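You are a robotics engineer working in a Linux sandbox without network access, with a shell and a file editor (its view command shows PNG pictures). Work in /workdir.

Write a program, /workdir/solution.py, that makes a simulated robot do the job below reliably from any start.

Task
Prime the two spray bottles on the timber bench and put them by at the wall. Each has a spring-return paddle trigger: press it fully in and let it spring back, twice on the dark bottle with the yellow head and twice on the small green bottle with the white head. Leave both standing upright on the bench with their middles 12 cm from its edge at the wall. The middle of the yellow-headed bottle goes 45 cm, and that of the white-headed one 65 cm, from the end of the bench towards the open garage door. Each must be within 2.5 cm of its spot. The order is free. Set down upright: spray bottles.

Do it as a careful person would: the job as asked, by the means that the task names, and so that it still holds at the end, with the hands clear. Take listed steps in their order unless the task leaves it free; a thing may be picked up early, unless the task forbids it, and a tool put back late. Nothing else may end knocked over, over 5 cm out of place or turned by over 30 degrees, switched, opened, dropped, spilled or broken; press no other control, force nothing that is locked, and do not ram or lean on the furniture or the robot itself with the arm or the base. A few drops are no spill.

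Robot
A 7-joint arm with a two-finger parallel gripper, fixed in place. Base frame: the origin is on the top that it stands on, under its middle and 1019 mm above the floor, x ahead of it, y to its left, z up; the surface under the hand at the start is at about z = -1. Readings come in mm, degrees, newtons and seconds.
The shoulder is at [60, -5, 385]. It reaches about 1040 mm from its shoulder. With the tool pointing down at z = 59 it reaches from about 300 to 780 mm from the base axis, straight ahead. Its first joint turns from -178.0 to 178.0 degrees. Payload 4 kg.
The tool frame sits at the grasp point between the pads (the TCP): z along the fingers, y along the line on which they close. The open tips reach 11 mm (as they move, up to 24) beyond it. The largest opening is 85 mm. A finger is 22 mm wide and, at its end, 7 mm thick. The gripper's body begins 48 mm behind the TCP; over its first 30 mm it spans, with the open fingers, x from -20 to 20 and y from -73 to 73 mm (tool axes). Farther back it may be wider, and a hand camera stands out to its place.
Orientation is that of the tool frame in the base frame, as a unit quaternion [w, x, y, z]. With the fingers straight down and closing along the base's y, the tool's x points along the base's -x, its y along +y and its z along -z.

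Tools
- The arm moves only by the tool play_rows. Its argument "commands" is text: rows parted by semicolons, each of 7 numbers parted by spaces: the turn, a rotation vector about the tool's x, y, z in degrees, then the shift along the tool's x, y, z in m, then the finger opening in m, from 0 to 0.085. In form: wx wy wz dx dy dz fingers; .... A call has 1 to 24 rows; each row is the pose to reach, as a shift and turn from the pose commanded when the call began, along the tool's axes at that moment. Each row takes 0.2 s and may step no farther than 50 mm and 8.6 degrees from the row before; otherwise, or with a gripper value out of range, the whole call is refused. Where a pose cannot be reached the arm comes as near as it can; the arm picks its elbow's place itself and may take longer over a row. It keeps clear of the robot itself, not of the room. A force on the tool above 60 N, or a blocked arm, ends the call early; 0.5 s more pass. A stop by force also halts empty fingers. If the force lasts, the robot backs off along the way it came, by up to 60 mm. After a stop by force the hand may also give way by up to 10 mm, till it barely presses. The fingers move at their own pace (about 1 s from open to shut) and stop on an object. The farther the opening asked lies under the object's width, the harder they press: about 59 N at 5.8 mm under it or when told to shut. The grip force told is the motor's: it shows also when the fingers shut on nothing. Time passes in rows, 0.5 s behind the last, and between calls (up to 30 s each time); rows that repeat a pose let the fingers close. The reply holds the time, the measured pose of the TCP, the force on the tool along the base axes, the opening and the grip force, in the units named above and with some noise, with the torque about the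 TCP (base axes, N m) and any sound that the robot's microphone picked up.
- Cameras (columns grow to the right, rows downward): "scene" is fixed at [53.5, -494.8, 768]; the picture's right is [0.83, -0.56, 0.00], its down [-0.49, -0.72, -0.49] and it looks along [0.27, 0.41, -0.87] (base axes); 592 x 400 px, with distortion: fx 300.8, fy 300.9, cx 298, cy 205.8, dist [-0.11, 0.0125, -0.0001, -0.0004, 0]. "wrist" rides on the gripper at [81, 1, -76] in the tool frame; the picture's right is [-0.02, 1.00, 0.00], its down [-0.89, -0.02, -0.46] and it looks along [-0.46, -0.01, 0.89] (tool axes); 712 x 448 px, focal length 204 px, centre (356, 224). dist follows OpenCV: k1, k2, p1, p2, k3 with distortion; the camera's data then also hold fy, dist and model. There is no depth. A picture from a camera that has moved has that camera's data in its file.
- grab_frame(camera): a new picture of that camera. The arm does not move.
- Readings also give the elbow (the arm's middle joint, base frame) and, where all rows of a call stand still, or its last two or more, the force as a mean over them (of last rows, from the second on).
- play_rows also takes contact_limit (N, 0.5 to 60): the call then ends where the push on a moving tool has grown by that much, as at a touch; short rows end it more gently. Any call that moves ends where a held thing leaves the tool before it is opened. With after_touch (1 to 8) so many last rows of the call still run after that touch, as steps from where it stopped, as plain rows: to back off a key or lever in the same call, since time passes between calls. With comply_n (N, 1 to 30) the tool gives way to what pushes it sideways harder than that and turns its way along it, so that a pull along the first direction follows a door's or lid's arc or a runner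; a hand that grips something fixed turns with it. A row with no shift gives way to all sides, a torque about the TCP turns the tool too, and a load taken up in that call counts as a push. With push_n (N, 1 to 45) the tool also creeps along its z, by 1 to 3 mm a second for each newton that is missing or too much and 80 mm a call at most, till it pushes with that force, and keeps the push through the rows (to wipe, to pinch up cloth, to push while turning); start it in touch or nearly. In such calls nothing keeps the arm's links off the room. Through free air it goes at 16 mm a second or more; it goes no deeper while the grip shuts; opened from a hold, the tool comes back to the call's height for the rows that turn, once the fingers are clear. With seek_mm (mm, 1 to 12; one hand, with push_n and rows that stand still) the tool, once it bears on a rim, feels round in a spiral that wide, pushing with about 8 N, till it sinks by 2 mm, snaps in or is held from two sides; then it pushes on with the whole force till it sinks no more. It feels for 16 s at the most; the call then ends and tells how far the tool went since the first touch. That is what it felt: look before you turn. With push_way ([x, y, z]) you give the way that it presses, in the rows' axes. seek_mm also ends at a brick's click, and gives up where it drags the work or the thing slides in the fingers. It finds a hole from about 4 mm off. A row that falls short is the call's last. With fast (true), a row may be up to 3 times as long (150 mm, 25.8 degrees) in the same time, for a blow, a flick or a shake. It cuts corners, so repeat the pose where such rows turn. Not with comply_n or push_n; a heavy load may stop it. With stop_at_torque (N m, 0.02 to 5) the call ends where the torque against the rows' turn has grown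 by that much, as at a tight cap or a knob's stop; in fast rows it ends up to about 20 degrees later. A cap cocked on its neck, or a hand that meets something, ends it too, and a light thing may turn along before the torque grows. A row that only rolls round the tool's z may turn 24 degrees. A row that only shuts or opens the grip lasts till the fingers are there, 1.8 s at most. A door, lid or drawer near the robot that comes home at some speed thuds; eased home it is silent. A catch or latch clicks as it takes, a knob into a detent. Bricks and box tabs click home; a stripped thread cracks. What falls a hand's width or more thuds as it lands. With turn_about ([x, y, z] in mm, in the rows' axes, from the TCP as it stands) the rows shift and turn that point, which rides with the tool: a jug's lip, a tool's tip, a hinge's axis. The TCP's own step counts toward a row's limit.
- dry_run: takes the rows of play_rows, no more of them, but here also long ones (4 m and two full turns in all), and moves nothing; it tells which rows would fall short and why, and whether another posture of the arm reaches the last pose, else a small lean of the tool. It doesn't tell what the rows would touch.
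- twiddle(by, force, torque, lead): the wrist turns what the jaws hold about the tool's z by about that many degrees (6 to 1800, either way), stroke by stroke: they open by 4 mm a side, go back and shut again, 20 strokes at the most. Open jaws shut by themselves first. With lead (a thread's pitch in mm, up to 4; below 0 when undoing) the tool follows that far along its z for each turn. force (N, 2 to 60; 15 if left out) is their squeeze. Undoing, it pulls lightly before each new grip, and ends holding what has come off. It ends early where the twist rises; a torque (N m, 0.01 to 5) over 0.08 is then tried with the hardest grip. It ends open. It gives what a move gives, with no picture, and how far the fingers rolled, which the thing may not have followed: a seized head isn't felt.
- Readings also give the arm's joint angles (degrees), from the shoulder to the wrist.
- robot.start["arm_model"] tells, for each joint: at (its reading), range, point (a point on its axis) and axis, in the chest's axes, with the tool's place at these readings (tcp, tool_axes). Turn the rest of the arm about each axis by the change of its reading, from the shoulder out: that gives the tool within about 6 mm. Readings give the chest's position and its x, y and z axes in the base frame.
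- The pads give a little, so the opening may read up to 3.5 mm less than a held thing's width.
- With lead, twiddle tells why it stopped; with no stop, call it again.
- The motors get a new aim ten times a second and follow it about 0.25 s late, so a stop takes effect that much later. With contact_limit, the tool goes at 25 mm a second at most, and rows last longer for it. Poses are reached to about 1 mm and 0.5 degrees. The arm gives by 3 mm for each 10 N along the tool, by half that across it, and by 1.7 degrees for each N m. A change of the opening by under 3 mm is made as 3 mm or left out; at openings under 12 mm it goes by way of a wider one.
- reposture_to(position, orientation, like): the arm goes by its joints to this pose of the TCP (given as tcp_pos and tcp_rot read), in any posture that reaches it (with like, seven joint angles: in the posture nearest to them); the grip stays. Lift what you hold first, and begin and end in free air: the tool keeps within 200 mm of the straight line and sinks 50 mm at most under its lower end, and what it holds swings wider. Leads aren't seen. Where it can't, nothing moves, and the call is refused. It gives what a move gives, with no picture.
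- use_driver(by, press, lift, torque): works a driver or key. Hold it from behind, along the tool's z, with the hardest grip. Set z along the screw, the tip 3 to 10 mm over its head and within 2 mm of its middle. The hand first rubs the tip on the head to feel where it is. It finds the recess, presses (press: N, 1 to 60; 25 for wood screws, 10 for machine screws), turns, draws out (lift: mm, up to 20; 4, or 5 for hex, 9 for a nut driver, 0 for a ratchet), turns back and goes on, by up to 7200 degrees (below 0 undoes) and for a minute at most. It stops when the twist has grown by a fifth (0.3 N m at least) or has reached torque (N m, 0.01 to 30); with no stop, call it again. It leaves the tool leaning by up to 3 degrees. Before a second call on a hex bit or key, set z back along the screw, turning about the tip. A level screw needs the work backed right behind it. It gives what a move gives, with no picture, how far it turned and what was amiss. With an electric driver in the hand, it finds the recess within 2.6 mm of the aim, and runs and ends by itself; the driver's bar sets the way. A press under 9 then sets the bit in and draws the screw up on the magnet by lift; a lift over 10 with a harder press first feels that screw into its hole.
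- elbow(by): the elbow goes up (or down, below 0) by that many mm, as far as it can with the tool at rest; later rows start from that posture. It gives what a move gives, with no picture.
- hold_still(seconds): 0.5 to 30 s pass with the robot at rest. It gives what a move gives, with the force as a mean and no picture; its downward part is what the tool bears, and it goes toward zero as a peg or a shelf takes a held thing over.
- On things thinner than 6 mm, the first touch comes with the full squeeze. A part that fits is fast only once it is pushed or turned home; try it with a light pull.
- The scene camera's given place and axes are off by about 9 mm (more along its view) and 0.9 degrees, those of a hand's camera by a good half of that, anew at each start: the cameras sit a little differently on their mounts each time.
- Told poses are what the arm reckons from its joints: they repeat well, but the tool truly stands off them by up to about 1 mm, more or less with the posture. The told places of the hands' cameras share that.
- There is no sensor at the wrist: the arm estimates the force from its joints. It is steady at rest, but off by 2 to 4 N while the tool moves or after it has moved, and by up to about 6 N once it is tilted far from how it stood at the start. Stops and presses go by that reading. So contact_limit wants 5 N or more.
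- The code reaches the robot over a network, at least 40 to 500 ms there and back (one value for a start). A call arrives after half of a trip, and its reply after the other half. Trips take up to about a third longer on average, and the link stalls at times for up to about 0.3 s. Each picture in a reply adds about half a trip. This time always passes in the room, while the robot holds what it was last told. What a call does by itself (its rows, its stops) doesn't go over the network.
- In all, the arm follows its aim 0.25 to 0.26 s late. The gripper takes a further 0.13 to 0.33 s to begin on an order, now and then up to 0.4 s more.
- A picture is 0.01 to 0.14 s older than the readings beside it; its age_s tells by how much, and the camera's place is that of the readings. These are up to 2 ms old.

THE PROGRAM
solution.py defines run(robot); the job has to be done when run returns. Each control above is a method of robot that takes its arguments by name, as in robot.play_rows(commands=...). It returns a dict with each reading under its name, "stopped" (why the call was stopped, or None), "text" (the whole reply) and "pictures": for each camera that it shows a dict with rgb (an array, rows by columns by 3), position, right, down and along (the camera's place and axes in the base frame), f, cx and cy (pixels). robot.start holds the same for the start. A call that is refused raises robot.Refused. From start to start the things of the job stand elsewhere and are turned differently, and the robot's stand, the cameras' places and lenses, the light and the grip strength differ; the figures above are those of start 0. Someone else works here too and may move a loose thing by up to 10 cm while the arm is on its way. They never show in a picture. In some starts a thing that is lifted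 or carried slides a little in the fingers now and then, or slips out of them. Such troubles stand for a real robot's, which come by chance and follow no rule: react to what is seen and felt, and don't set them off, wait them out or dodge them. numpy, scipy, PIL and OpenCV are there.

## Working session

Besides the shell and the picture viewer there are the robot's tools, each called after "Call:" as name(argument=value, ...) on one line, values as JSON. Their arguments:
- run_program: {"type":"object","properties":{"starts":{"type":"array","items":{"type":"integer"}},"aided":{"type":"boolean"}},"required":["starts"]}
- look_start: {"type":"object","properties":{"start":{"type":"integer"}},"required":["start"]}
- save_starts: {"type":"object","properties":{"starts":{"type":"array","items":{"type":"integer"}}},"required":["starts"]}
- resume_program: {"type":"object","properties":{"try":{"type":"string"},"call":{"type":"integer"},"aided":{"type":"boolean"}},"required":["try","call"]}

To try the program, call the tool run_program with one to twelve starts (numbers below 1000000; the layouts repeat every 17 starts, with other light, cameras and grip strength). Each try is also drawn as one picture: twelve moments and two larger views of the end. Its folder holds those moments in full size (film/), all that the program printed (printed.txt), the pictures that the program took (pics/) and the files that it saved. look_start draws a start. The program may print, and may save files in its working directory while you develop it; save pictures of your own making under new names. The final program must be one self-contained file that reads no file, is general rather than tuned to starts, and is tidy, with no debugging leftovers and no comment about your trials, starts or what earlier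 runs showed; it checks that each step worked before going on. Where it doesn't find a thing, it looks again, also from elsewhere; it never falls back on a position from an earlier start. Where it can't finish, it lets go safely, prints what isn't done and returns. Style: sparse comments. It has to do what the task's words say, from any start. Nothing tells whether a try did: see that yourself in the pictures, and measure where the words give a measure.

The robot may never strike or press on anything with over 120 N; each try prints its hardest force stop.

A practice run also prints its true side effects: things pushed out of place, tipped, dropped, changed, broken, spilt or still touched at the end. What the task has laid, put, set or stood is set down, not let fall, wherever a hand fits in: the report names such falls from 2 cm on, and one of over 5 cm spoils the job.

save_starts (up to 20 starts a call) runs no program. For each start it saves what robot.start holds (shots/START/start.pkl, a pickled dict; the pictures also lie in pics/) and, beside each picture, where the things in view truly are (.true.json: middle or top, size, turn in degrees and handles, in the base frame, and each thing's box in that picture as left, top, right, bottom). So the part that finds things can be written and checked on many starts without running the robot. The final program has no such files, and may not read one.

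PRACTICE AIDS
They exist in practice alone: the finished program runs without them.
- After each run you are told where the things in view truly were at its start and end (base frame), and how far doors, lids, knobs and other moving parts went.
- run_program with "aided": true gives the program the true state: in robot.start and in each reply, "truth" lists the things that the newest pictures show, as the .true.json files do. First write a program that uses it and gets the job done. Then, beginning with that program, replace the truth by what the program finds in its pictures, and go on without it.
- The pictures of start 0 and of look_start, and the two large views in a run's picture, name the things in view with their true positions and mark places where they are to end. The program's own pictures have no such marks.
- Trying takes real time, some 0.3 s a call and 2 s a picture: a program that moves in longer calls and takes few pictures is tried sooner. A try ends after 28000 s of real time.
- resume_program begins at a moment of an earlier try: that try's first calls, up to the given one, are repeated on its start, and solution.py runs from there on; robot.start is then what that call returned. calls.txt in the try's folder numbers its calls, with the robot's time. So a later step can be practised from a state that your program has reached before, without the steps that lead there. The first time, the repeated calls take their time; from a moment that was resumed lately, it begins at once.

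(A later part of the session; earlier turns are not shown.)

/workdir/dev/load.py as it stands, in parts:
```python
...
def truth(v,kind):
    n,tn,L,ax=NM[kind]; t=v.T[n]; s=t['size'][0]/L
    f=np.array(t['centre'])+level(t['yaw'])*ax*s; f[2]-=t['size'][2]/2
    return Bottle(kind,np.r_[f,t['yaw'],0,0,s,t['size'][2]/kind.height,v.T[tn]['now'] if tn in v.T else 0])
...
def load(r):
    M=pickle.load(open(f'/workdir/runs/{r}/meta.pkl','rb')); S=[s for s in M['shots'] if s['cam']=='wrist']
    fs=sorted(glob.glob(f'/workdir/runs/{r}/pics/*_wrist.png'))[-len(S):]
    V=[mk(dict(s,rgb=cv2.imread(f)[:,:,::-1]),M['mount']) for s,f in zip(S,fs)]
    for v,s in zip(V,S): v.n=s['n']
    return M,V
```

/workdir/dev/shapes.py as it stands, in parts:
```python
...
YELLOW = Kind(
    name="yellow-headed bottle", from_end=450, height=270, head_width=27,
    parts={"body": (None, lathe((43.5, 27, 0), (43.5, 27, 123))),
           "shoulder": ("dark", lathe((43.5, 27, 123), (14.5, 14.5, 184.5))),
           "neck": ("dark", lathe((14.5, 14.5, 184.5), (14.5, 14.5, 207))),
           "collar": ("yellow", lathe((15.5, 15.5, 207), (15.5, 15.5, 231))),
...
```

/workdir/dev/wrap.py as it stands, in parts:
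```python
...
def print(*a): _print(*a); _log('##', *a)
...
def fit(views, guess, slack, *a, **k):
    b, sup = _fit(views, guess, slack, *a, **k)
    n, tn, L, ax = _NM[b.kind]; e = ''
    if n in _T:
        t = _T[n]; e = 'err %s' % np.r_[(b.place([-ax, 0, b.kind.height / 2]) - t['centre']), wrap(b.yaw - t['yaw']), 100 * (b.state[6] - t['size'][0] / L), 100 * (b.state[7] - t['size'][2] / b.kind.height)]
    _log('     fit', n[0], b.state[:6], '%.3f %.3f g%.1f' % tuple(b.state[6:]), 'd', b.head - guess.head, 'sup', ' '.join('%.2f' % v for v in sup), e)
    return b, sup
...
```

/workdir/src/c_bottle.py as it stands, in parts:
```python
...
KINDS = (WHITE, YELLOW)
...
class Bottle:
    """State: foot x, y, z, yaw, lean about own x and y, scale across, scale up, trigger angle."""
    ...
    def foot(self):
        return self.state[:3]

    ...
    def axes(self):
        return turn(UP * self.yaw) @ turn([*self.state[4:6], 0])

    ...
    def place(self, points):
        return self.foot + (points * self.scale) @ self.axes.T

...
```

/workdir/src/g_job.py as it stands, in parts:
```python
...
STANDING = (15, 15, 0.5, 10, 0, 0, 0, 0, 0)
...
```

```bash
cd /workdir && cat src/f_plan.py src/g_job.py; cat dev/build.py dev/wrap.py dev/ed.py
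```

```text
# ---------------------------------------------------------------- planning

GRIP_DEPTH = 9
LIFT = 14


def footprint(bottle):
    return np.vstack(bottle.pieces()) * FLAT


def gap_to(bottle, points):
    """Level distances of points from a bottle's footprint."""
    hull = cv2.convexHull(footprint(bottle)[:, :2].astype(np.float32))
    return -np.array([cv2.pointPolygonTest(hull, (float(x), float(y)), True) for x, y, _ in points])


def grip_point(bottle):
    return bottle.place([0, 0, bottle.kind.height]) - UP * GRIP_DEPTH


def hand_room(bench, others, tcp, axes, opening):
    """The least gap between the hand and the wall or the other bottles."""
    centres, radii = hand_balls(tcp, axes, opening)
    gaps = [bench.from_wall(centres)]
    for other in others:
        above = centres[:, 2] - grip_point(other)[2] - GRIP_DEPTH
        gaps.append(np.hypot(gap_to(other, centres).clip(0), above.clip(0)))
    return np.min(gaps - radii)


@dataclass(frozen=True)
class Grasp:
    """A grip across the head from above; where it is askew or aside, the closing fingers bring the bottle in line."""
    tcp: np.ndarray
    heading: float
    pitch: float
    opening: float

    @property
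    def axes(self):
        return aim(self.heading, self.pitch)


def grasps(bench, bottle, target, others):
    """Grasps that can take the bottle to the target, the best first."""
    ranked, square = [], wrap(bottle.yaw, 180)
    for pitch, askew, aside in itertools.product(range(40, 116, 5), (0, 10, -10, 20, -20, 30, 40), (0, 6, 12)):
        slant = np.radians(abs(askew))
        opening = bottle.kind.head_width / np.cos(slant) + 30 * np.tan(slant) + 2 * aside + (24 if askew else 30)
        if opening > WIDE:
            continue
        grasp = Grasp(grip_point(bottle) - bench.to_wall * aside, square + askew, pitch, opening)
        ends = (grasp.tcp, grasp.axes), (grip_point(target), aim(wrap(target.yaw, 180), pitch))
        reach = min(reach_margin(position, axes) for tcp, axes in ends for position in (tcp, overhead(tcp)))
        room = min(hand_room(bench, others, tcp, axes, opening) for tcp, axes in ends)
        if reach > 0 and room > -3:
            merit = 2 * min(room, 14) + 0.3 * min(room, 35) + 0.2 * min(reach, 50)
            ranked.append((merit - 0.3 * abs(askew) - aside - 0.1 * abs(pitch - 80), grasp))
    return [grasp for _, grasp in sorted(ranked, key=lambda entry: -entry[0])]


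def carry_poses(bench, taken, bottle, target, grasp, others):
    """Tool poses that lead the lifted bottle round the clutter and the other bottles."""
    start, swing = grasp.tcp * FLAT + UP * target.foot[2], wrap(target.yaw - grasp.heading, 180)
    held = bottle.standing(start, target.yaw - swing)
    shape = np.vstack([footprint(each) - each.foot * FLAT for each in (held, target)])
    hazards = [(taken, shape)]
    for other in others:
        centres, radii = hand_balls(grasp.tcp + UP * LIFT, grasp.axes, bottle.kind.head_width)
        low = [centre - grasp.tcp + level(side) * radius for centre, radius in zip(centres, radii)
               for side in range(0, 360, 45) if centre[2] - radius < grip_point(other)[2] + GRIP_DEPTH + 8]
        mask = np.zeros(taken.shape, np.uint8)
        cv2.fillConvexPoly(mask, cv2.convexHull(bench.cells(footprint(other))[:, ::-1].copy()), 1)
        hazards.append((mask, np.vstack([shape, *low])))
    route = np.array([start] + plan_route(bench, start, target.foot, hazards))
    run = np.cumsum(np.linalg.norm(np.diff(route, axis=0), axis=1) + 1e-6)
    return [(foot * FLAT + UP * (grasp.tcp[2] + LIFT), aim(grasp.heading + swing * done / run[-1], grasp.pitch))
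            for foot, done in zip(route[1:], run)]


class Pinch:
    """A grip from the room's side, with one pad's upper edge on the trigger and the other's behind the neck."""

    def __init__(self, bench, bottle):
        heading = bench.yaw + 90 + wrap(bottle.yaw - bench.yaw, 180)
        self.bottle, self.inward, self.across = bottle, level(heading), level(bottle.yaw)
        self.axes, self.axes_overhead = aim(heading, bottle.kind.press_pitch, True), aim(heading, 70, True)
        self.relaxed, self.pressed = (np.linalg.norm(self.span(share)) for share in (0, 1))
        self.tcp = self.pose(self.relaxed)[0]

    def span(self, share):
        """From the pad on the trigger to the other, at a share of the trigger's travel."""
        kind, bottle = self.bottle.kind, self.bottle
        lever = turn([0, -share * kind.swing, 0]) @ (np.subtract(kind.press_at, kind.pivot) * bottle.scale)
        return bottle.place(kind.back_at) - bottle.place(kind.pivot) - bottle.axes @ lever

    def pose(self, opening):
        """The tool's pose at which the bottle stands undisturbed between fingers this far apart."""
        share = np.clip((self.relaxed - opening) / (self.relaxed - self.pressed), 0, 1)
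        span = self.span(share)
        width = np.linalg.norm(span)
        axes = turn(-np.degrees(np.arcsin(span[2] / width)) * self.bottle.axes[:, 1]) @ self.axes
        between = self.bottle.place(self.bottle.kind.back_at) - span / 2 - UP * share
        return between - axes @ [-11, 0, finger_reach(width) - 17], axes


# ---------------------------------------------------------------- job

STROKES = 2
HUB = np.array([520.0, 0.0, CRUISE])
# x, y, heading, pitch, camera below the fingers
SURVEY = ((420, 100, 0, 90, False), (540, -120, 0, 65, False), (780, -80, 0, 55, False),
          (760, 130, 0, 55, False), (660, 100, 90, 80, True), (440, 20, 90, 70, True))
SECOND_SURVEY = ((330, 60, 0, 100, False), (450, -170, 0, 85, False), (690, -180, 0, 70, False),
                 (830, 30, 0, 50, False), (600, 120, 0, 70, False), (560, -40, 90, 75, True))
# How far a fit may stray from its guess, in the order of a bottle's state
ANY_SIZE = (30, 30, 2, 20, 0, 0, 0.05, 0.06, 0)
STANDING = (15, 15, 0.5, 10, 0, 0, 0, 0, 0)
IN_JAWS = (6, 4, 1, 3, 2, 3, 0, 0, 15)
CONVINCING = 0.55


class Job:
    def __init__(self, robot):
        self.arm = Arm(robot)
        self.bench = self.taken = None
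        self.bottles, self.strokes = {}, dict.fromkeys(KINDS, 0)
        self.tries_left = dict.fromkeys(KINDS, 12)
        self.touched = set()  # handled since they were last located
        self.checked = set()  # located since anything was last handled

    def others(self, kind):
        return [bottle for bottle in self.bottles.values() if bottle.kind is not kind]

    def miss(self, kind):
        return np.linalg.norm((self.bottles[kind].middle - self.bench.spot(kind))[:2])

    # ------------------------------------------------------------ looking

    def tour(self, stations):
        views = []
        self.arm.rise()
        for x, y, *attitude in stations:
            self.arm.glide(np.array([x, y, CRUISE]), aim(*attitude))
            views.append(self.arm.look())
        return views

    def survey(self):
        """Calibrate the hand camera, then find the bench, the bottles and the clutter."""
        arm = self.arm
        arm.rise()
        arm.glide(HUB)
        views = [arm.look()]
        # The half turn of the wrist has to go the way that leads away from its joint limit.
        arm.glide(HUB, aim(-90 * np.sign(arm.joints[6]), 90, True))
        views.append(arm.look())
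        for stations in (SURVEY, SECOND_SURVEY):
            views += self.tour(stations)
            try:
                arm.mount, height = calibrate(views)
                self.bench = measure_bench(views, height)
            except Setback as why:
                print(f"Looking again: {why}.")
                continue
            if all([self.search(kind, views[-8:]) for kind in KINDS]):
                break
        if self.bench is None:
            raise Setback("the bench could not be measured")
        self.taken = clutter(self.bench, views, self.bottles.values())

    def search(self, kind, views):
        """Look for a standing bottle anywhere in the views."""
        known, others, best = self.bottles.get(kind), self.others(kind), (0, None, None)
        scales = known.scale[2:] if known else np.arange(0.85, 1.1, 0.05)
        guesses = list(candidates(views, kind, self.bench.corner[2], scales))
        for spin, guess in itertools.product((0, 30, -30, 180), guesses):
            guess = (known or guess).standing(guess.foot, guess.yaw + spin)
            bottle, support = fit(views, guess, ANY_SIZE, others)
            agree = support > CONVINCING
            best = max(best, (support[agree].sum(), bottle, agree), key=lambda entry: entry[0])
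            if np.sum(support > 0.68) > max(1, 0.7 * np.isfinite(support).sum()):
                break
        _, bottle, agree = best
        if bottle is None or agree.sum() < 2:
            return False
        views = list(itertools.compress(views, agree))
        if known:
            bottle = known.standing(bottle.foot * FLAT + UP * known.foot[2], bottle.yaw)
        self.bottles[kind] = fit(views, bottle, STANDING if known else ANY_SIZE, others)[0]
        return True

    def confirm(self, kind, views):
        """Add a new view and refit the bottle; returns how far it lay from where it was believed to be."""
        views.append(self.arm.look())
        before = self.bottles[kind]
        bottle, support = fit(views, before, STANDING, self.others(kind))
        if not support[-1] > CONVINCING - 0.1:
            return np.inf
        self.bottles[kind] = bottle
        return np.linalg.norm(bottle.head - before.head) + 0.5 * abs(bottle.yaw - before.yaw)

    def expect(self, kind, views, within):
        if self.confirm(kind, views) > within:
            raise Setback(f"the {kind.name} is not where it was last seen")

    def locate(self, kind):
        """Find the bottle afresh: at its last place, then round that, then all over the bench."""
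        self.touched.discard(kind)
        self.checked.add(kind)
        if kind in self.bottles:
            head = self.bottles[kind].head
            x, y, _ = head - self.bench.to_wall * max(70, 150 - self.bench.from_wall(head))
            x, views = np.clip(x, 330, 720), []
            for station in ((x, y, 90, 80, True), (x, y + 20, 0, np.interp(x, (400, 720), (90, 60)), False)):
                self.arm.rise()
                self.arm.glide(np.array([*station[:2], CRUISE]), aim(*station[2:]))
                moved = self.confirm(kind, views)
                if moved < 4:
                    return
            if self.search(kind, views + self.tour([(x - 30, y - 110, 45, 80, False)])):
                return
        for stations in (SURVEY, SECOND_SURVEY):
            if self.search(kind, self.tour(stations)):
                return
        self.bottles.pop(kind, None)
        self.tries_left[kind] -= 5
        raise Setback(f"the {kind.name} was not found standing on the bench")

    # ------------------------------------------------------------ carrying

    def target(self, kind):
        """The bottle as it should stand: on its spot, its flat side about parallel to the wall."""
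        bottle = self.bottles[kind]
        askew = wrap(bottle.yaw - self.bench.yaw, 180)
        yaw = bottle.yaw - askew + np.clip(askew, -12, 8)
        return bottle.standing((self.bench.spot(kind) - level(yaw) * MIDDLE_X) * FLAT + UP * bottle.foot[2], yaw)

    def spot_room(self, kind):
        return min((gap_to(other, footprint(self.target(kind))).min() for other in self.others(kind)), default=np.inf)

    def carry(self, kind):
        """Take the bottle by its head and stand it on its spot, or aside while the other bottle is on that."""
        arm, views, others, target = self.arm, [], self.others(kind), self.target(kind)
        if self.spot_room(kind) < 20:
            target = target.standing(target.foot - self.bench.to_wall * 170, target.yaw)
        arm.raise_elbow()
        for grasp in grasps(self.bench, self.bottles[kind], target, others)[:20]:
            poses = carry_poses(self.bench, self.taken, self.bottles[kind], target, grasp, others)
            if arm.reaches([(overhead(grasp.tcp), grasp.axes), (grasp.tcp, grasp.axes)] + poses[-22:]):
                break
        else:
            raise Setback(f"no clear way to take the {kind.name} was found")
        offset = grasp.tcp - grip_point(self.bottles[kind])
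        arm.order = grasp.opening
        arm.move(overhead(grasp.tcp), grasp.axes)
        arm.raise_elbow()
        self.expect(kind, views, within=10)
        arm.move(grasp.tcp + UP * 55, grasp.axes)
        self.expect(kind, views, within=6)
        grasp = replace(grasp, tcp=grip_point(self.bottles[kind]) + offset)
        try:
            arm.move(grasp.tcp, grasp.axes, step=10, contact_limit=9)
            self.expect(kind, [], within=7)
            self.haul(kind, grasp, poses)
        finally:
            self.set_down(kind, grasp)

    def haul(self, kind, grasp, poses):
        """Grip, lift and go through the poses in short legs, feeling for the bottle's weight after each."""
        arm, empty = self.arm, self.arm.force[2]
        arm.grip(kind.head_width * self.bottles[kind].scale[0] - 7)
        if not arm.stalled():
            raise Setback(f"the fingers missed the {kind.name}")
        arm.move(grasp.tcp + UP * LIFT, grasp.axes, step=7)
        weight = empty - arm.force[2]
        if weight < 1.5:
            raise Setback(f"the {kind.name} did not come up with the fingers")
        for pose in poses:
            for leg in poses_between(arm.commanded, pose, 40):
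                laden = arm.force[2]
                arm.move(*leg, step=10.5)
                if not arm.stalled() or arm.force[2] - laden > max(2.8, weight / 2):
                    raise Setback(f"the {kind.name} slipped")

    def set_down(self, kind, grasp):
        """Lower the bottle until the bench bears it, let go and leave upwards."""
        arm, bottle = self.arm, self.bottles[kind]
        if arm.order < grasp.opening:
            if arm.stalled():
                arm.glide(arm.tcp * FLAT + UP * (grasp.tcp[2] - 2), step=2, contact_limit=6)
            heading = np.degrees(np.arctan2(arm.axes[1, 1], arm.axes[0, 1])) + 90
            self.bottles[kind] = bottle.standing(arm.tcp * FLAT + UP * bottle.foot[2],
                                                 bottle.yaw + wrap(heading - bottle.yaw, 180))
            arm.grip(kind.head_width + 30)
        arm.rise()

    # ------------------------------------------------------------ priming

    def prime(self, kind):
        arm, views = self.arm, []
        pinch = Pinch(self.bench, self.bottles[kind])
        arm.order = WIDE
        arm.move(overhead(pinch.tcp - pinch.inward * 110), pinch.axes_overhead)
        self.expect(kind, views, within=10)
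        try:
            for short, step in ((90, 30), (48, 15), (0, 10)):
                pinch = Pinch(self.bench, self.bottles[kind])
                arm.move(pinch.tcp - pinch.inward * short, pinch.axes, step)
                self.expect(kind, views, within=6)
            while self.strokes[kind] < STROKES:
                self.stroke(kind)
        finally:
            self.back_off(Pinch(self.bench, self.bottles[kind]))

    def trigger_share(self, kind, view):
        """How far in the view shows the trigger, from 0 to 1."""
        bottle = self.bottles[kind]
        fits = [fit([view], replace(bottle, state=np.r_[bottle.state[:8], share * kind.swing]), IN_JAWS)
                for share in (0.1, 0.5, 0.9)]
        seen, support = max(fits, key=lambda entry: np.nan_to_num(entry[1][0]))
        return seen.trigger / kind.swing if support[0] > CONVINCING else np.nan

    def stroke(self, kind):
        """Press the trigger to its stop once and let it spring back."""
        arm, pinch, views = self.arm, Pinch(self.bench, self.bottles[kind]), []
        loose, late = pinch.relaxed + 6, pinch.pressed + 5
        steps = np.linspace(loose, late, int((loose - late) / 3.2) + 1)
        arm.move(pinch.tcp, pinch.axes, step=10)
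        arm.grip(loose)
        try:
            arm.move(*pinch.pose(loose), step=10)
            arm.work_fingers([*steps[1:], pinch.pressed - 5], pinch.pose)
            for _ in range(3):
                share = self.trigger_share(kind, arm.look())
                if arm.stalled() and (arm.opening < pinch.pressed + 1.5 or share > 0.95):
                    break
                arm.grip(arm.order - 4)
            else:
                raise Setback(f"the trigger of the {kind.name} did not reach its stop")
            self.strokes[kind] += 1
        finally:
            if arm.order < loose:
                arm.work_fingers(steps[::-1].repeat(2), pinch.pose)
            arm.glide(pinch.tcp, pinch.axes, step=10)
            arm.grip(WIDE)
        self.expect(kind, views, within=20)
        if self.trigger_share(kind, views[0]) > 0.4:
            raise Setback(f"the trigger of the {kind.name} did not spring back")

    def back_off(self, pinch):
        """Leave the bottle on the level, since its head overhangs the fingers, and only then go up."""
        arm = self.arm
        short = (pinch.tcp - arm.tcp) @ pinch.inward
        if short < 20:
            arm.glide(arm.tcp + pinch.across * np.clip((pinch.tcp - arm.tcp) @ pinch.across, -8, 8), step=5)
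        if short < 80:
            arm.glide(arm.tcp - pinch.inward * (90 - max(short, 0)), step=12)
        arm.glide(overhead(arm.tcp - pinch.inward * 20), pinch.axes_overhead)

    # ------------------------------------------------------------ sequence

    def open_steps(self):
        """The steps that are still to do, the most urgent first."""
        kinds = [kind for kind in KINDS if self.tries_left[kind] > 0]
        yield from ((self.locate, kind) for kind in kinds if kind in self.touched or kind not in self.bottles)
        astray = [kind for kind in kinds if self.miss(kind) > (12 if self.strokes[kind] else 8)]
        yield from ((self.carry, kind) for kind in sorted(astray, key=lambda kind: -min(self.spot_room(kind), 60)))
        yield from ((self.prime, kind) for kind in kinds if self.strokes[kind] < STROKES)
        yield from ((self.locate, kind) for kind in kinds if kind not in self.checked)

    def work(self):
        self.survey()
        for _ in range(70):
            step, kind = next(self.open_steps(), (None, None))
            if step is None:
                return
            if step != self.locate:
                self.touched.add(kind)
                self.checked.clear()
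            try:
                step(kind)
            except (Setback, self.arm.robot.Refused) as why:
                print(f"Setback: {why}.")
                self.tries_left[kind] -= 1

    def report(self):
        for kind in KINDS:
            if kind not in self.bottles:
                print(f"Not done: the {kind.name} was not found standing; {self.strokes[kind]} strokes given.")
                continue
            done = self.strokes[kind] == STROKES and self.miss(kind) < 25
            print(f"{'Done' if done else 'Not done'}: the {kind.name} had {self.strokes[kind]} of {STROKES} strokes"
                  f" and stands {self.miss(kind):.0f} mm from its spot.")


def run(robot):
    job = Job(robot)
    try:
        job.work()
    except (Setback, robot.Refused) as why:
        print(f"Stopped: {why}.")
    job.report()
import glob,sys
s=''.join(open(f).read() for f in sorted(glob.glob('/workdir/src/*.py'))).replace('#SHAPES\n',open('/workdir/dev/shapes.py').read())
for f in sys.argv[1:]: s+=open(f'/workdir/dev/{f}.py').read()
open('/workdir/solution.py','w').write(s); compile(s,'s','exec'); print(len(s.splitlines()),'lines')


# ---- dev wrapper
import pickle as _pk, time as _tm, traceback as _tb, inspect as _in
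np.set_printoptions(suppress=True, linewidth=200, precision=1)
_L = []; _T = {}; _S = []; _run, _fit, _print = run, fit, print
_NM = {WHITE: ('small spray bottle', 'small spray bottle trigger', 98, 8.45), YELLOW: ('weed spray bottle', 'spray trigger', 103, 8.65)}
def _log(*a): _L.append(' '.join(map(str, a)))
def print(*a): _print(*a); _log('##', *a)
def _who():
    return '/'.join([f.function for f in _in.stack(0)[2:7] if hasattr(Job, f.function)][:2][::-1])
def _tr():
    s = ''
    for k, (n, tn, L, ax) in _NM.items():
        if n in _T:
            t = _T[n]; s += f" {n[0]}{np.array(t['centre']).round().astype(int)} y{t['yaw']:.0f} t{t.get('tilt', 0):.0f} z{t['foot_top_z'][0]:.0f} g{_T.get(tn, {}).get('now', -1):.0f}"
    return s
class _Robot:
    def __init__(s, r):
        s.r = r; s.start = r.start; s.Refused = r.Refused; s.n = 0; s.last = r.start; s.take(r.start)
    def take(s, rep):
        tr = rep.get('truth')
        for t in (tr['things'] if isinstance(tr, dict) else tr or []): _T[t['name']] = t
    def __getattr__(s, name):
        def call(**kw):
            try: rep = getattr(s.r, name)(**kw)
            except s.Refused as e: _log('REFUSED', name, e); raise
            s.n += name != 'dry_run'; s.take(rep)
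            if name == 'grab_frame':
                pic = dict(rep['pictures'][kw['camera']]); pic.pop('rgb')
                pic.update(n=s.n, cam=kw['camera'], p=np.array(s.last['tcp_pos']), R=Rotation.from_quat(np.roll(s.last['tcp_rot'], -1)).as_matrix(), opening=s.last['opening'], T=dict(_T), tag=_who())
                _S.append(pic); _log(s.n, 'pic', len(_S) - 1, _who(), _tr())
            elif name == 'dry_run': _log(s.n, 'dry', rep['text'][:150].replace('\n', ' '))
            else:
                if name == 'elbow': _log('  elbow:', rep['text'][:140].replace('\n', ' '))
                s.last = rep; o = kw.get('commands', '0').split()[-1]
                _log(s.n, f"{rep['time']:.0f}s", _who(), np.array(rep['tcp_pos']).round().astype(int), 'q', np.array(rep['joint angles']).round().astype(int), 'ely', round(rep['elbow'][1]), 'F', np.array(rep['wrist_force']),
                     f"op {float(o)*1000:.1f}/{rep['opening']} {rep['finger_force']:.0f}N", _tr(), ('STOP ' + rep['stopped'][:90]) if rep['stopped'] else '')
            return rep
        return call
def fit(views, guess, slack, *a, **k):
    b, sup = _fit(views, guess, slack, *a, **k)
    n, tn, L, ax = _NM[b.kind]; e = ''
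    if n in _T:
        t = _T[n]; e = 'err %s' % np.r_[(b.place([-ax, 0, b.kind.height / 2]) - t['centre']), wrap(b.yaw - t['yaw']), 100 * (b.state[6] - t['size'][0] / L), 100 * (b.state[7] - t['size'][2] / b.kind.height)]
    _log('     fit', n[0], b.state[:6], '%.3f %.3f g%.1f' % tuple(b.state[6:]), 'd', b.head - guess.head, 'sup', ' '.join('%.2f' % v for v in sup), e)
    return b, sup
_Job = Job.__init__
def _init(s, r): _Job(s, r); _J.append(s)
Job.__init__ = _init; _J = []
def run(robot):
    t = _tm.process_time(); r = _Robot(robot)
    try: _run(r)
    except Exception: print(_tb.format_exc()[-900:])
    j = _J[0]
    if j.bench is not None: _log('bench', j.bench, [j.bench.spot(k) for k in KINDS], 'mount', j.arm.mount, _T.get('timber bench top'))
    print('calls', r.n, 'pics', len(_S), 'cpu', round(_tm.process_time() - t))
    open('log.txt', 'w').write('\n'.join(_L) + '\n')
    _pk.dump(dict(shots=_S, mount=j.arm.mount, bench=j.bench and (j.bench.corner, j.bench.yaw), taken=j.taken, T=_T, bottles={k.name[0]: b.state for k, b in j.bottles.items()}), open('meta.pkl', 'wb'))
def sub(p,*pairs):
    p='/workdir/'+p; s=open(p).read()
    for a,b in zip(pairs[::2],pairs[1::2]):
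        assert s.count(a)==1,(s.count(a),a)
        s=s.replace(a,b)
    open(p,'w').write(s)
def cut(p,a,b,new):
    p='/workdir/'+p; s=open(p).read(); assert s.count(a)==1,(s.count(a),a)
    i=s.index(a); j=s.index(b,i) if b else len(s)
    open(p,'w').write(s[:i]+new+s[j:])
```

```bash
cd /workdir && cat dev/x2.py dev/load.py dev/sum.py dev/l.sh; ls runs | tail -20; grep -n "prime\|stroke\|back_off" runs/017_start103/log.txt | cut -c1-230 | tail -60
```

```text
def _truth(kind):
    n,tn,L,ax=_NM[kind]; t=_T[n]; s=t['size'][0]/L
    f=np.array(t['centre'])+level(t['yaw'])*ax*s; f[2]=t['foot_top_z'][0]
    return Bottle(kind,np.r_[f,t['yaw'],0,0,s,t['size'][2]/kind.height,0])
def pose(b,front,rear,angle,pitch):
    k=b.kind; piv=np.array(k.pivot)*b.scale
    f=b.foot+b.axes@(turn([0,-angle,0])@(np.array([front[0],0,front[1]])*b.scale-piv)+piv); r=b.place([rear[0],0,rear[1]])
    w=np.linalg.norm(r-f); roll=np.degrees(np.arcsin((r-f)[2]/w))
    axes=turn(-roll*b.axes[:,1])@aim(b.yaw+90,pitch,True)
    return (f+r)/2-axes@[-11,0,finger_reach(w)-17],axes,w

def _run(robot):
    job=Job(robot); arm=job.arm; robot.grab_frame(camera='scene'); arm.look()
    for kind,trials in TRIALS:
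        n,tn,_,_=_NM[kind]
        for front,rear,dz,mode,down in trials:
            b=_truth(kind); pitch=kind.press_pitch; inward=level(b.yaw+90); flat=aim(b.yaw+90,pitch,True)
            def P(s):
                p,a,w=pose(b,front,rear,s*kind.swing,pitch); return p+UP*(dz-down*s),a,w
            p0,a0,w0=P(0); w1=P(1)[2]
            if arm.tcp[2]>300:
                arm.order=85; arm.move(overhead(p0-inward*110),aim(b.yaw+90,70,True)); arm.move(p0-inward*90,flat); arm.look()
            arm.move(p0,flat,10); arm.grip(w0+6); arm.move(p0,a0,10)
            def play(seq):
                rows=[]
                for s,o in seq: arm.order=o; rows.append(arm.rows([P(np.clip(s,0,1))[:2]]))
                return arm.note(robot.play_rows(commands='; '.join(rows)))
            S=lambda w:(w0-w)/(w0-w1)
            if mode[0]=='f': st=play([(s,w1-5) for s in (.2,.6,1,1,1)])
            else: st=play([(S(w),w) for w in np.linspace(w0+2.5,w1-5,int((w0+7.5-w1)/3.2)+1) for _ in range(int(mode[0]))]+[(1,w1-5)]*2)
            t=_T[n]; b1=_truth(kind)
            s=f"{n[0]} {front[1]} {rear[1]} dz{dz} {mode} d{down} | {arm.opening-w1:.1f} {arm.squeeze:.0f}N g{_T[tn]['now']} t{t['tilt']} {((b1.foot-b.foot)@b.axes).round()} Fz{robot.last['wrist_force'][2]:.0f}"
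            if mode[1]=='f': st2=play([(s,w0+6) for s in (.8,.4,0,0,0)])
            else:
                ws=np.linspace(w1+2,w0+6,int((w0+4-w1)/3.2)+1)
                if mode[1]=='c': st2=[play([(S(w),w)]*2) for w in ws][0]
                else: st2=play([(S(w),w) for w in ws for _ in range(int(mode[1]))]+[(0,w0+6)]*2)
            s+=f" | t{_T[n]['tilt']}"
            arm.move(p0,flat,10); arm.grip(85)
            b2=_truth(kind); print(s,'walk',((b2.foot-b.foot)@b.axes)[:2].round(),b2.yaw-b.yaw,_T[n]['tilt'],(st or '')[:20],(st2 or '')[:20])
            if _T[n]['tilt']>2: arm.look(); robot.grab_frame(camera='scene'); return
        p0=pose(_truth(kind),front,rear,0,pitch)[0]; arm.move(p0,flat,10); arm.move(p0-inward*90,flat,15); arm.move(overhead(p0-inward*110),aim(b.yaw+90,70,True))
Y=((-50.7,198),(14.5,204)); W=((-44.4,174),(16,183))
TRIALS=[(YELLOW,[(*Y,0,m,d) for m,d in (('f1',0),('f2',0),('fc',0),('11',0),('22',0),('22',2))]+[(*Y,3,'22',0),(*Y,-3,'22',0),(*Y,5,'22',0)]),
        (WHITE,[(*W,0,m,d) for m,d in (('f1',0),('f2',0),('fc',0),('11',0),('22',0),('22',2))]+[(*W,3,'22',0),(*W,-3,'22',0)])]
import glob,pickle,time,sys
SRC=''.join(open(f).read() for f in sorted(glob.glob('/workdir/src/*.py'))).replace('#SHAPES\n',open('/workdir/dev/shapes.py').read())
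exec(compile(SRC,'SRC','exec'))
def mk(s,mount=np.zeros(6)):
    v=View(s,s['p'],s['R'],s['opening'],mount); v.T=s.get('T'); v.tag=s.get('tag'); return v
NM={WHITE:('small spray bottle','small spray bottle trigger',98,8.45),YELLOW:('weed spray bottle','spray trigger',103,8.65)}
def truth(v,kind):
    n,tn,L,ax=NM[kind]; t=v.T[n]; s=t['size'][0]/L
    f=np.array(t['centre'])+level(t['yaw'])*ax*s; f[2]-=t['size'][2]/2
    return Bottle(kind,np.r_[f,t['yaw'],0,0,s,t['size'][2]/kind.height,v.T[tn]['now'] if tn in v.T else 0])
def draw(v,b,size=330):
    sm=outline(v,b,v.clear); px=v.project(outline_points(np.vstack(b.pieces()),sm))
    if len(px)<5: return np.zeros((size,size,3),np.uint8)
    off=edge_offsets(v,b,sm,2); q=px[sm[:,5]>1] if (sm[:,5]>1).sum()>5 else px
    c=(q.max(0)+q.min(0))/2; k=size/(np.ptp(q,axis=0).max()*1.5+10)
    im=cv2.warpAffine(v.rgb[:,:,::-1],np.array([[k,0,size/2-k*c[0]],[0,k,size/2-k*c[1]]]),(size,size),flags=cv2.INTER_CUBIC)
    for p,o in zip(px,off): cv2.circle(im,tuple(np.rint((p-c)*k+size/2).astype(int).tolist()),1,(255,0,0) if np.isfinite(o) else (0,0,255),-1)
    return im
def sheet(ims,nc):
    while len(ims)%nc: ims.append(ims[0]*0)
    cv2.imwrite('/workdir/dev/o.jpg',np.vstack([np.hstack(ims[k:k+nc]) for k in range(0,len(ims),nc)]),[1,92])
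np.set_printoptions(suppress=True,linewidth=170,precision=2)
def load(r):
    M=pickle.load(open(f'/workdir/runs/{r}/meta.pkl','rb')); S=[s for s in M['shots'] if s['cam']=='wrist']
    fs=sorted(glob.glob(f'/workdir/runs/{r}/pics/*_wrist.png'))[-len(S):]
    V=[mk(dict(s,rgb=cv2.imread(f)[:,:,::-1]),M['mount']) for s,f in zip(S,fs)]
    for v,s in zip(V,S): v.n=s['n']
    return M,V
exec(open('/workdir/dev/load.py').read())
import re,os
for r in sorted(sum((glob.glob(f'/workdir/runs/{a}*') for a in sys.argv[1:]),[])):
    M=pickle.load(open(r+'/meta.pkl','rb')); T=M['T']; L=open(r+'/log.txt').read(); s=os.path.basename(r)
    b=T.get('timber bench top')
    if b and M['bench']:
        o=np.array(b['top']); B=Bench(*M['bench']); R=turn(UP*B.yaw)
        s+=f" B({B.from_end(o)-695:.0f},{B.from_wall(o)-280:.0f},{B.corner[2]-o[2]:.0f},{B.yaw-b['yaw']:.1f})"
        for k,gx in ((WHITE,45),(YELLOW,245)):
            t=T[NM[k][0]]; s+=f" {(((t['centre']-o)@R)[:2]-[gx,160]).round().astype(int)}"
    tilts=[int(x) for x in re.findall(r' t(\d+) ',L)] or [0]
    post=L[L.find(' dry '):]
    sup=[float(x.split()[-1]) for x in re.findall(r'g0\.0 d .* sup ([0-9. na]+?) (?:err|$)',post,re.M)]
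    err=np.array([np.fromstring(x,sep=' ') for x in re.findall(r'g0\.0 d .*err \[(.*)\]',post)] or [np.zeros(6)])
    q=np.array([np.fromstring(x,sep=' ') for x in re.findall(r' q \[([^]]*)\]',post)]); ely=max(int(x) for x in re.findall(r'ely (-?\d+)',L))
    N=max(int(x) for x in re.findall(r' (\d+)N',L))
    print(s,f"tilt{max(tilts)} sup{np.nanmin(sup):.2f} err{abs(err).max(0)[:4].round().astype(int)} q357 {abs(q).max(0)[[2,4,6]].astype(int)} ely{ely} {N}N carries{L.count(' dry ')} setb{L.count('Setback')}")
# l.sh run from to [keepq]
awk -v a=$2 -v b=$3 '/^[0-9]/{n=$1} n>=a&&n<=b' /workdir/runs/$1/log.txt | if [ -z "$4" ]; then sed -E 's/ q \[[^]]*\] ely -?[0-9]+//'; else cat; fi | sed -E 's/ +/ /g; s/\[ /[/g; s/\. / /g; s/(work|advance|expect)\///' | grep -v '^[0-9]* pic'
011_start3
012_start3
013_start13
014_start3
015_start13
016_start10
016_start12
016_start14
016_start15
016_start16
016_start3
016_start6
016_start7
016_start9
017_start101
017_start102
017_start103
017_start104
017_start14
017_start16
78:55 94s work/prime [462  91 400] q [  5  14   9  95 -23  74 -79] ely 4 F [0.2 1.3 0.5] op 85.0/85.3 0N  s[465 207 118] y0 t0 z-4 g-0 w[666 204 127] y-12 t0 z-4 g-0 
81:57 98s work/prime [458 112 167] q [-28  66  -4 104 -61  77 -11] ely -185 F [ 0.4  2.1 -0.1] op 85.0/85.3 0N  s[465 207 118] y0 t0 z-4 g-0 w[666 204 127] y-12 t0 z-4 g-0 
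84:59 99s work/prime [460 154 166] q [-24  66  -6 107 -65  73  -9] ely -164 F [1.3 1.5 0.1] op 85.0/85.3 0N  s[465 207 118] y0 t0 z-4 g-0 w[666 204 127] y-12 t0 z-4 g-0 
87:61 101s work/prime [458 202 167] q [-20  66  -9 109 -70  68  -8] ely -139 F [ 0.4  0.5 -0.3] op 85.0/85.3 0N  s[465 207 118] y0 t0 z-4 g-0 w[666 204 127] y-12 t0 z-4 g-0 
90:63 103s prime/stroke [460 203 167] q [-20  66  -9 109 -70  69  -8] ely -138 F [-1.   1.1  0. ] op 85.0/85.3 0N  s[465 207 118] y0 t0 z-4 g-0 w[666 204 127] y-12 t0 z-4 g-0 
91:64 105s prime/stroke [460 203 166] q [-20  66  -9 109 -70  69  -8] ely -139 F [-0.3  1.7  0. ] op 68.5/68.5 0N  s[465 207 118] y0 t0 z-4 g-0 w[666 204 127] y-12 t0 z-4 g-0 
92:65 106s prime/stroke [460 203 167] q [-22  66 -11 111 -72  66   2] ely -148 F [-0.1  3.7  0.1] op 68.5/68.5 0N  s[465 207 118] y0 t0 z-4 g-0 w[666 204 127] y-12 t0 z-4 g-0 
93:66 110s prime/stroke [467 199 167] q [-23  67 -11 110 -72  66   6] ely -153 F [-1.   2.1 -1.2] op 42.0/45.6 26N  s[462 206 119] y3 t1 z-3 g20 w[666 204 127] y-12 t0 z-4 g-0 
94:67 pic 20 prime/stroke  s[462 206 119] y3 t1 z-4 g20 w[666 204 127] y-12 t0 z-4 g-0
98:68 115s prime/stroke [459 202 167] q [-22  66 -11 111 -72  66   3] ely -150 F [ 1.6  1.4 -0.7] op 68.5/68.7 0N  s[465 207 118] y1 t0 z-4 g-0 w[666 204 127] y-12 t0 z-4 g-0 
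99:69 116s prime/stroke [459 202 166] q [-20  66  -9 109 -70  68  -8] ely -139 F [1.3 3.1 1.1] op 68.5/68.7 0N  s[465 207 118] y1 t0 z-4 g-0 w[666 204 127] y-12 t0 z-4 g-0 
100:70 118s prime/stroke [459 202 166] q [-20  66  -9 109 -70  68  -8] ely -139 F [1.5 3.  1.1] op 85.0/85.3 0N  s[465 207 118] y1 t0 z-4 g-0 w[666 204 127] y-12 t0 z-4 g-0 
106:72 120s prime/stroke [460 204 166] q [-20  66  -9 107 -69  69 -10] ely -135 F [1.3 3.4 0.3] op 85.0/85.3 0N  s[465 207 118] y1 t0 z-4 g-0 w[666 204 127] y-12 t0 z-4 g-0 
107:73 122s prime/stroke [460 204 166] q [-20  66  -9 107 -69  69 -10] ely -135 F [1.2 3.4 0.3] op 68.5/68.5 0N  s[465 207 118] y1 t0 z-4 g-0 w[666 204 127] y-12 t0 z-4 g-0 
108:74 123s prime/stroke [461 203 167] q [-22  67 -11 109 -70  67   1] ely -147 F [ 1.1  1.  -0.1] op 68.5/68.5 0N  s[465 207 118] y1 t0 z-4 g-0 w[666 204 127] y-12 t0 z-4 g-0 
109:75 126s prime/stroke [469 200 167] q [-22  67 -11 108 -70  67   4] ely -150 F [-1.7  3.4 -0.2] op 42.0/46.1 27N  s[464 207 119] y5 t1 z-3 g20 w[666 204 127] y-12 t0 z-4 g-0 
110:76 pic 22 prime/stroke  s[464 207 120] y5 t1 z-3 g20 w[666 204 127] y-12 t0 z-4 g-0
114:77 131s prime/stroke [460 203 167] q [-22  66 -11 110 -70  67   1] ely -146 F [1.6 2.1 0.3] op 68.5/68.0 0N  s[466 208 118] y3 t0 z-4 g-0 w[666 204 127] y-12 t0 z-4 g-0 
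115:78 133s prime/stroke [461 203 167] q [-20  66  -9 107 -68  69 -10] ely -136 F [1.3 1.4 0.6] op 68.5/68.5 0N  s[466 208 118] y3 t0 z-4 g-0 w[666 204 127] y-12 t0 z-4 g-0 
116:79 135s prime/stroke [461 204 167] q [-20  66  -9 107 -69  69 -10] ely -136 F [1.3 1.3 0.5] op 85.0/85.3 0N  s[466 208 118] y3 t0 z-4 g-0 w[666 204 127] y-12 t0 z-4 g-0 
122:81 136s prime/back_off [461 204 167] q [-20  66  -9 107 -69  69 -10] ely -136 F [1.2 1.2 0.6] op 85.0/85.3 0N  s[466 208 118] y3 t0 z-4 g-0 w[666 204 127] y-12 t0 z-4 g-0 
123:82 139s prime/back_off [466 114 166] q [-27  67  -4 101 -59  78 -13] ely -181 F [0.7 4.  0. ] op 85.0/85.3 0N  s[466 208 118] y3 t0 z-4 g-0 w[666 204 127] y-12 t0 z-4 g-0 
124:83 142s prime/back_off [469  94 399] q [  5  16   9  93 -23  75 -77] ely 5 F [-0.1 -0.6  1.7] op 85.0/85.3 0N  s[466 208 118] y3 t0 z-4 g-0 w[666 204 127] y-12 t0 z-4 g-0 
128:86 146s work/prime [634  94 400] q [  4  35  11  62 -26  82 -94] ely 13 F [-1.6  0.8  0. ] op 85.0/85.3 0N  s[466 208 118] y3 t0 z-4 g-0 w[666 204 127] y-12 t0 z-4 g-0 
131:88 149s work/prime [637 114 179] q [-26  67 -14  84 -65  67 -34] ely -177 F [-1.5  1.3 -0.4] op 85.0/85.3 0N  s[466 208 118] y3 t0 z-4 g-0 w[666 204 127] y-12 t0 z-4 g-0 
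134:90 151s work/prime [646 153 179] q [-23  67 -15  84 -67  63 -34] ely -155 F [0.5 1.1 0. ] op 85.0/85.3 0N  s[466 208 118] y3 t0 z-4 g-0 w[666 204 127] y-12 t0 z-4 g-0 
137:92 153s work/prime [656 201 179] q [-19  68 -17  84 -71  59 -35] ely -130 F [-0.3  0.5  1.2] op 85.0/85.3 0N  s[466 208 118] y3 t0 z-4 g-0 w[666 204 127] y-12 t0 z-4 g-0 
140:94 155s prime/stroke [656 201 180] q [-19  68 -18  85 -72  59 -34] ely -132 F [0.1 0.4 0.7] op 85.0/85.3 0N  s[466 208 118] y3 t0 z-4 g-0 w[666 204 127] y-12 t0 z-4 g-0 
141:95 156s prime/stroke [656 201 181] q [-19  67 -18  85 -72  58 -34] ely -131 F [-0.3  1.7  1.4] op 66.4/67.2 5N  s[466 208 118] y3 t0 z-4 g-0 w[666 205 127] y-13 t0 z-4 g0 
142:96 158s prime/stroke [655 200 179] q [-20  67 -19  87 -74  56 -27] ely -137 F [-1.   1.7  1.4] op 66.4/66.4 0N  s[466 208 118] y3 t0 z-4 g-0 w[666 205 127] y-13 t0 z-4 g-0 
143:97 160s prime/stroke [664 196 181] q [-21  68 -20  87 -75  55 -21] ely -143 F [-2.6  2.5  3.8] op 36.4/42.8 37N  s[466 208 118] y3 t0 z-4 g-0 w[666 207 127] y-15 t0 z-4 g24 
144:98 pic 29 prime/stroke  s[466 208 118] y3 t0 z-4 g-0 w[666 207 127] y-15 t0 z-4 g24
148:99 165s prime/stroke [656 201 180] q [-20  67 -19  87 -74  56 -27] ely -137 F [0.2 1.5 0.9] op 66.4/67.2 0N  s[466 208 118] y3 t0 z-4 g-0 w[662 205 129] y-15 t3 z-5 g-0 
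149:100 167s prime/stroke [656 201 180] q [-19  67 -18  85 -72  58 -34] ely -131 F [-1.   2.1  0.8] op 66.4/67.2 0N  s[466 208 118] y3 t0 z-4 g-0 w[662 205 129] y-15 t3 z-5 g-0 
150:101 168s prime/stroke [656 201 180] q [-19  67 -18  85 -72  58 -34] ely -131 F [-0.9  2.2  0.7] op 85.0/85.3 0N  s[466 208 118] y3 t0 z-4 g-0 w[656 206 127] y-13 t1 z-4 g-0 
156:103 170s prime/stroke [647 202 180] q [-20  67 -18  87 -72  58 -32] ely -135 F [1.4 2.7 0.1] op 85.0/85.3 0N  s[466 208 118] y3 t0 z-4 g-0 w[655 208 127] y-13 t0 z-4 g-0 
157:104 171s prime/stroke [647 201 181] q [-20  67 -18  87 -72  58 -32] ely -136 F [0.5 2.6 0.7] op 66.4/65.9 6N  s[466 208 118] y3 t0 z-4 g-0 w[656 207 127] y-14 t0 z-4 g2 
158:105 173s prime/stroke [646 202 179] q [-20  66 -19  89 -74  56 -26] ely -138 F [-0.9  3.3  1.8] op 66.4/65.7 4N  s[466 208 118] y3 t0 z-4 g-0 w[656 207 127] y-14 t0 z-4 g0 STOP stopped in row 3: the held thing left the tool; t
159:106 174s prime/stroke [647 202 181] q [-20  67 -18  87 -72  58 -32] ely -134 F [1.1 2.7 2.5] op 66.4/65.9 7N  s[466 208 118] y3 t0 z-4 g-0 w[656 207 127] y-14 t0 z-4 g1 
160:107 176s prime/stroke [646 202 179] q [-20  67 -18  87 -72  58 -33] ely -134 F [0.3 2.3 0.7] op 85.0/84.8 0N  s[466 208 118] y3 t0 z-4 g-0 w[655 208 127] y-14 t0 z-4 g-0 
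161:108 177s prime/back_off [647 201 179] q [-19  67 -18  86 -72  58 -33] ely -134 F [-0.5  1.1 -0.1] op 85.0/84.8 0N  s[466 208 118] y3 t0 z-4 g-0 w[655 208 127] y-14 t0 z-4 g-0 
162:109 179s prime/back_off [627 114 179] q [-27  66 -14  86 -66  66 -33] ely -181 F [-0.1  2.6  0.8] op 85.0/84.8 0N  s[466 208 118] y3 t0 z-4 g-0 w[655 208 127] y-14 t0 z-4 g-0 
163:110 182s prime/back_off [622  95 399] q [  4  33  10  67 -25  79 -95] ely 11 F [-0.3 -0.1  1. ] op 85.0/84.8 0N  s[466 208 118] y3 t0 z-4 g-0 w[655 208 127] y-14 t0 z-4 g-0 
168:113 185s work/prime [619  97 400] q [  4  32   9  68 -25  78 -95] ely 12 F [ 1.  -0.3  0.5] op 85.0/84.8 0N  s[466 208 118] y3 t0 z-4 g-0 w[655 208 127] y-14 t0 z-4 g-0 
171:115 188s work/prime [621 117 180] q [-28  66 -15  89 -67  64 -31] ely -184 F [-0.4  1.8  1.2] op 85.0/84.8 0N  s[466 208 118] y3 t0 z-4 g-0 w[655 208 127] y-14 t0 z-4 g-0 
174:117 190s work/prime [633 157 179] q [-24  66 -17  89 -70  60 -31] ely -161 F [0.3 0.7 0.7] op 85.0/84.8 0N  s[466 208 118] y3 t0 z-4 g-0 w[655 208 127] y-14 t0 z-4 g-0 
177:119 192s work/prime [645 204 179] q [-20  67 -19  88 -73  56 -31] ely -135 F [-1.   0.5  2. ] op 85.0/84.8 0N  s[466 208 118] y3 t0 z-4 g-0 w[655 208 127] y-14 t0 z-4 g-0 
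180:121 193s prime/stroke [644 202 179] q [-20  66 -19  89 -74  56 -31] ely -138 F [-0.5  1.4  2.1] op 85.0/84.8 0N  s[466 208 118] y3 t0 z-4 g-0 w[655 208 127] y-14 t0 z-4 g-0 
181:122 195s prime/stroke [645 204 180] q [-20  66 -19  90 -74  55 -30] ely -138 F [0.2 0.6 4.1] op 66.4/66.4 7N  s[466 208 118] y3 t0 z-4 g-0 w[654 210 127] y-14 t1 z-4 g2 
182:123 197s prime/stroke [644 203 178] q [-21  67 -20  91 -76  54 -23] ely -143 F [0.6 0.8 4.5] op 66.4/65.9 5N  s[466 208 118] y3 t0 z-4 g-0 w[654 210 127] y-14 t1 z-4 g0 
183:124 200s prime/stroke [653 199 179] q [-22  67 -21  91 -77  53 -17] ely -148 F [-1.7  2.9  3.8] op 36.4/42.4 34N  s[466 208 118] y3 t0 z-4 g-0 w[653 212 128] y-12 t2 z-4 g24 
184:125 pic 36 prime/stroke  s[466 208 118] y3 t0 z-4 g-0 w[653 212 128] y-12 t2 z-4 g24
188:126 204s prime/stroke [645 204 179] q [-21  67 -20  91 -76  54 -23] ely -143 F [ 0.1  0.9 -0.2] op 66.4/65.9 0N  s[466 208 118] y3 t0 z-4 g-0 w[634 213 127] y-14 t0 z-4 g-0 
189:127 205s prime/stroke [645 204 180] q [-20  66 -19  89 -74  56 -31] ely -137 F [-0.1  1.8  0.6] op 66.4/65.9 0N  s[466 208 118] y3 t0 z-4 g-0 w[634 213 127] y-14 t0 z-4 g-0 
190:128 207s prime/stroke [645 204 179] q [-20  66 -19  89 -74  56 -31] ely -136 F [ 0.5  2.5 -1.2] op 85.0/85.3 0N  s[466 208 118] y3 t0 z-4 g-0 w[628 213 128] y-14 t3 z-5 g-0 
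193:130 208s prime/back_off [645 204 179] q [-20  66 -19  89 -74  56 -31] ely -136 F [ 0.3  2.5 -1.3] op 85.0/85.3 0N  s[466 208 118] y3 t0 z-4 g-0 w[628 213 128] y-14 t3 z-5 g-0 
194:131 210s prime/back_off [622 116 179] q [-28  66 -15  89 -67  63 -31] ely -182 F [0.6 2.3 0.8] op 85.0/85.3 0N  s[466 208 118] y3 t0 z-4 g-0 w[631 208 127] y-14 t3 z-5 g-0 
195:132 212s prime/back_off [616  96 402] q [  4  31   9  69 -25  77 -96] ely 11 F [-0.7 -0.7 -0.6] op 85.0/85.3 0N  s[466 208 118] y3 t0 z-4 g-0 w[634 212 127] y-14 t0 z-4 g-0 
229:## Done: the white-headed bottle had 2 of 2 strokes and stands 2 mm from its spot.
230:## Done: the yellow-headed bottle had 2 of 2 strokes and stands 2 mm from its spot.
```

```bash
cd /workdir && cat > dev/t20.py <<'E'
exec(open('/workdir/dev/load.py').read())
import os
out=[]
for r in sorted(glob.glob('/workdir/runs/01[67]*')):
    r=os.path.basename(r); M,V=load(r)
    groups=[];
    for i,v in enumerate(V):
        if v.tag.startswith('expect') or 'confirm' in v.tag or 1:
            if v.opening>80 and v.tcp[2]>380 and i+3<len(V) and all(w.tcp[2]<230 and w.opening>80 and w.axes[2,0]>0 or w.tcp[2]<230 and w.opening>80 for w in V[i+1:i+4]) and abs(V[i+1].axes[2,2])<0.5:
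                groups.append(V[i:i+4])
    s=r
    for g in groups[:2]:
        kind=min(KINDS,key=lambda k:np.linalg.norm(truth(g[-1],k).foot[:2]-g[-1].tcp[:2]))
        t=truth(g[-1],kind); st=M['bottles'][kind.name[0]]
        b=Bottle(kind,np.r_[t.foot[:2],st[2],t.yaw,0,0,st[6:8],0])
        P=[-20,0,195]
        b1,sup1=fit(g,b,STANDING)
        b2,sup=fit(g,b,(15,15,0.5,10,0,0,0.02,0.02,0))
        e=[(x.place(P)-t.place(P)) for x in (b1,b2)]
        out.append(np.r_[kind is YELLOW,e[0],e[1],100*(b1.state[6]-t.state[6]),100*(b2.state[6]-t.state[6])])
        s+=f" | {kind.name[0]} {e[0].round(1)} {e[1].round(1)} {out[-1][-2:].round(1)}"
    print(s)
o=np.array(out)
for y in (0,1): print(o[o[:,0]==y].mean(0),o[o[:,0]==y].std(0))
E
python3 dev/t20.py
```

```text
016_start10 | w [0.  0.4 0.5] [0.1 0.3 0.5] [-0.2 -0.7] | y [-0.5  0.8  0.3] [-0.6  0.2  0.1] [ 0.2 -0.3]
016_start12 | w [-0.   0.3 -0.1] [ 0.1 -0.4 -0.4] [-0.1 -1. ] | y [0.1 1.2 0.4] [-0.   0.6  0.1] [ 0.4 -0.2]
016_start14 | w [-0.3  0.5  0.7] [-0.3  0.   0.5] [ 0.2 -0.8] | y [ 0.3  0.9 -0.4] [ 0.3  0.9 -0.4] [-0.6 -0.6]
016_start15 | w [ 0.2 -0.4 -0.5] [ 0.2 -0.4 -0.4] [-0.2 -0.3] | y [-0.4 -0.2  0.1] [-0.4 -0.   0.2] [-0.3  0.1]
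016_start16 | w [-0.5 -0.2 -0.7] [-0.5 -0.6 -0.8] [ 0.4 -0.4] | y [-1.1  0.  -0.7] [-1.2 -0.6 -0.9] [0.6 0. ]
016_start3 | w [-0.6 -0.4  0.9] [-0.6 -0.6  0.7] [-0.2 -0.8] | y [-1.  -0.   1.3] [-1.  -0.1  1.3] [0.1 0.1]
016_start6 | w [ 0.3  0.3 -0.3] [ 0.3  0.  -0.4] [ 0.2 -0.7] | y [-0.2  0.8 -0. ] [-0.2  0.4 -0.2] [-0.2 -0.5]
016_start7 | w [-0.6  1.4 -0.7] [-0.5  0.9 -0.9] [ 0.1 -0.8] | y [-0.4  2.4 -0.7] [-0.4  0.8 -1.6] [ 0.5 -0.9]
016_start9 | w [-0.1 -0.6  0.1] [-0.  -1.1 -0.1] [-0.3 -1. ] | y [-0.3 -0.3  0. ] [-0.2 -0.8 -0.2] [ 0.7 -0.1]
017_start101 | w [ 0.5  0.9 -0.3] [ 0.5  0.4 -0.6] [ 0.4 -0.9] | y [0.6 0.5 0. ] [ 0.5 -0.2 -0.3] [ 0.5 -0.3]
017_start102 | w [-0.1 -0.3 -0.4] [-0.2 -0.6 -0.4] [ 0.1 -0.4] | y [-0.1 -0.  -0.5] [-0.1 -0.2 -0.5] [0.2 0. ]
017_start103 | w [-1.1  0.1  0.3] [-1.  -0.5  0.1] [ 0.3 -0.7] | y [-0.8  0.6 -0.3] [-0.8  1.  -0.2] [-1.4 -0.6]
017_start104 | w [0.1 0.1 0. ] [ 0.1 -0.6 -0.3] [ 0.2 -0.9] | y [-0.1  0.5 -0.6] [-0.1  0.5 -0.6] [-0.3 -0.2]
017_start14 | w [-0.2 -0.3  0.8] [-0.1 -0.6  0.8] [ 0.1 -0.6] | y [-0.5  0.  -0.2] [-0.5 -0.1 -0.2] [-0.5 -0.7]
017_start16 | w [-0.8 -0.3 -0.6] [-0.7 -0.9 -0.9] [ 0.6 -0.3] | y [-1.   0.8 -0.7] [-1.1  0.4 -0.9] [0.6 0.3]
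[ 0.   -0.2   0.09 -0.01 -0.17 -0.3  -0.18  0.1  -0.69] [0.   0.43 0.54 0.53 0.42 0.51 0.55 0.25 0.22]
[ 1.   -0.36  0.54 -0.13 -0.38  0.19 -0.29  0.03 -0.26] [0.   0.47 0.65 0.51 0.46 0.51 0.6  0.57 0.32]
```

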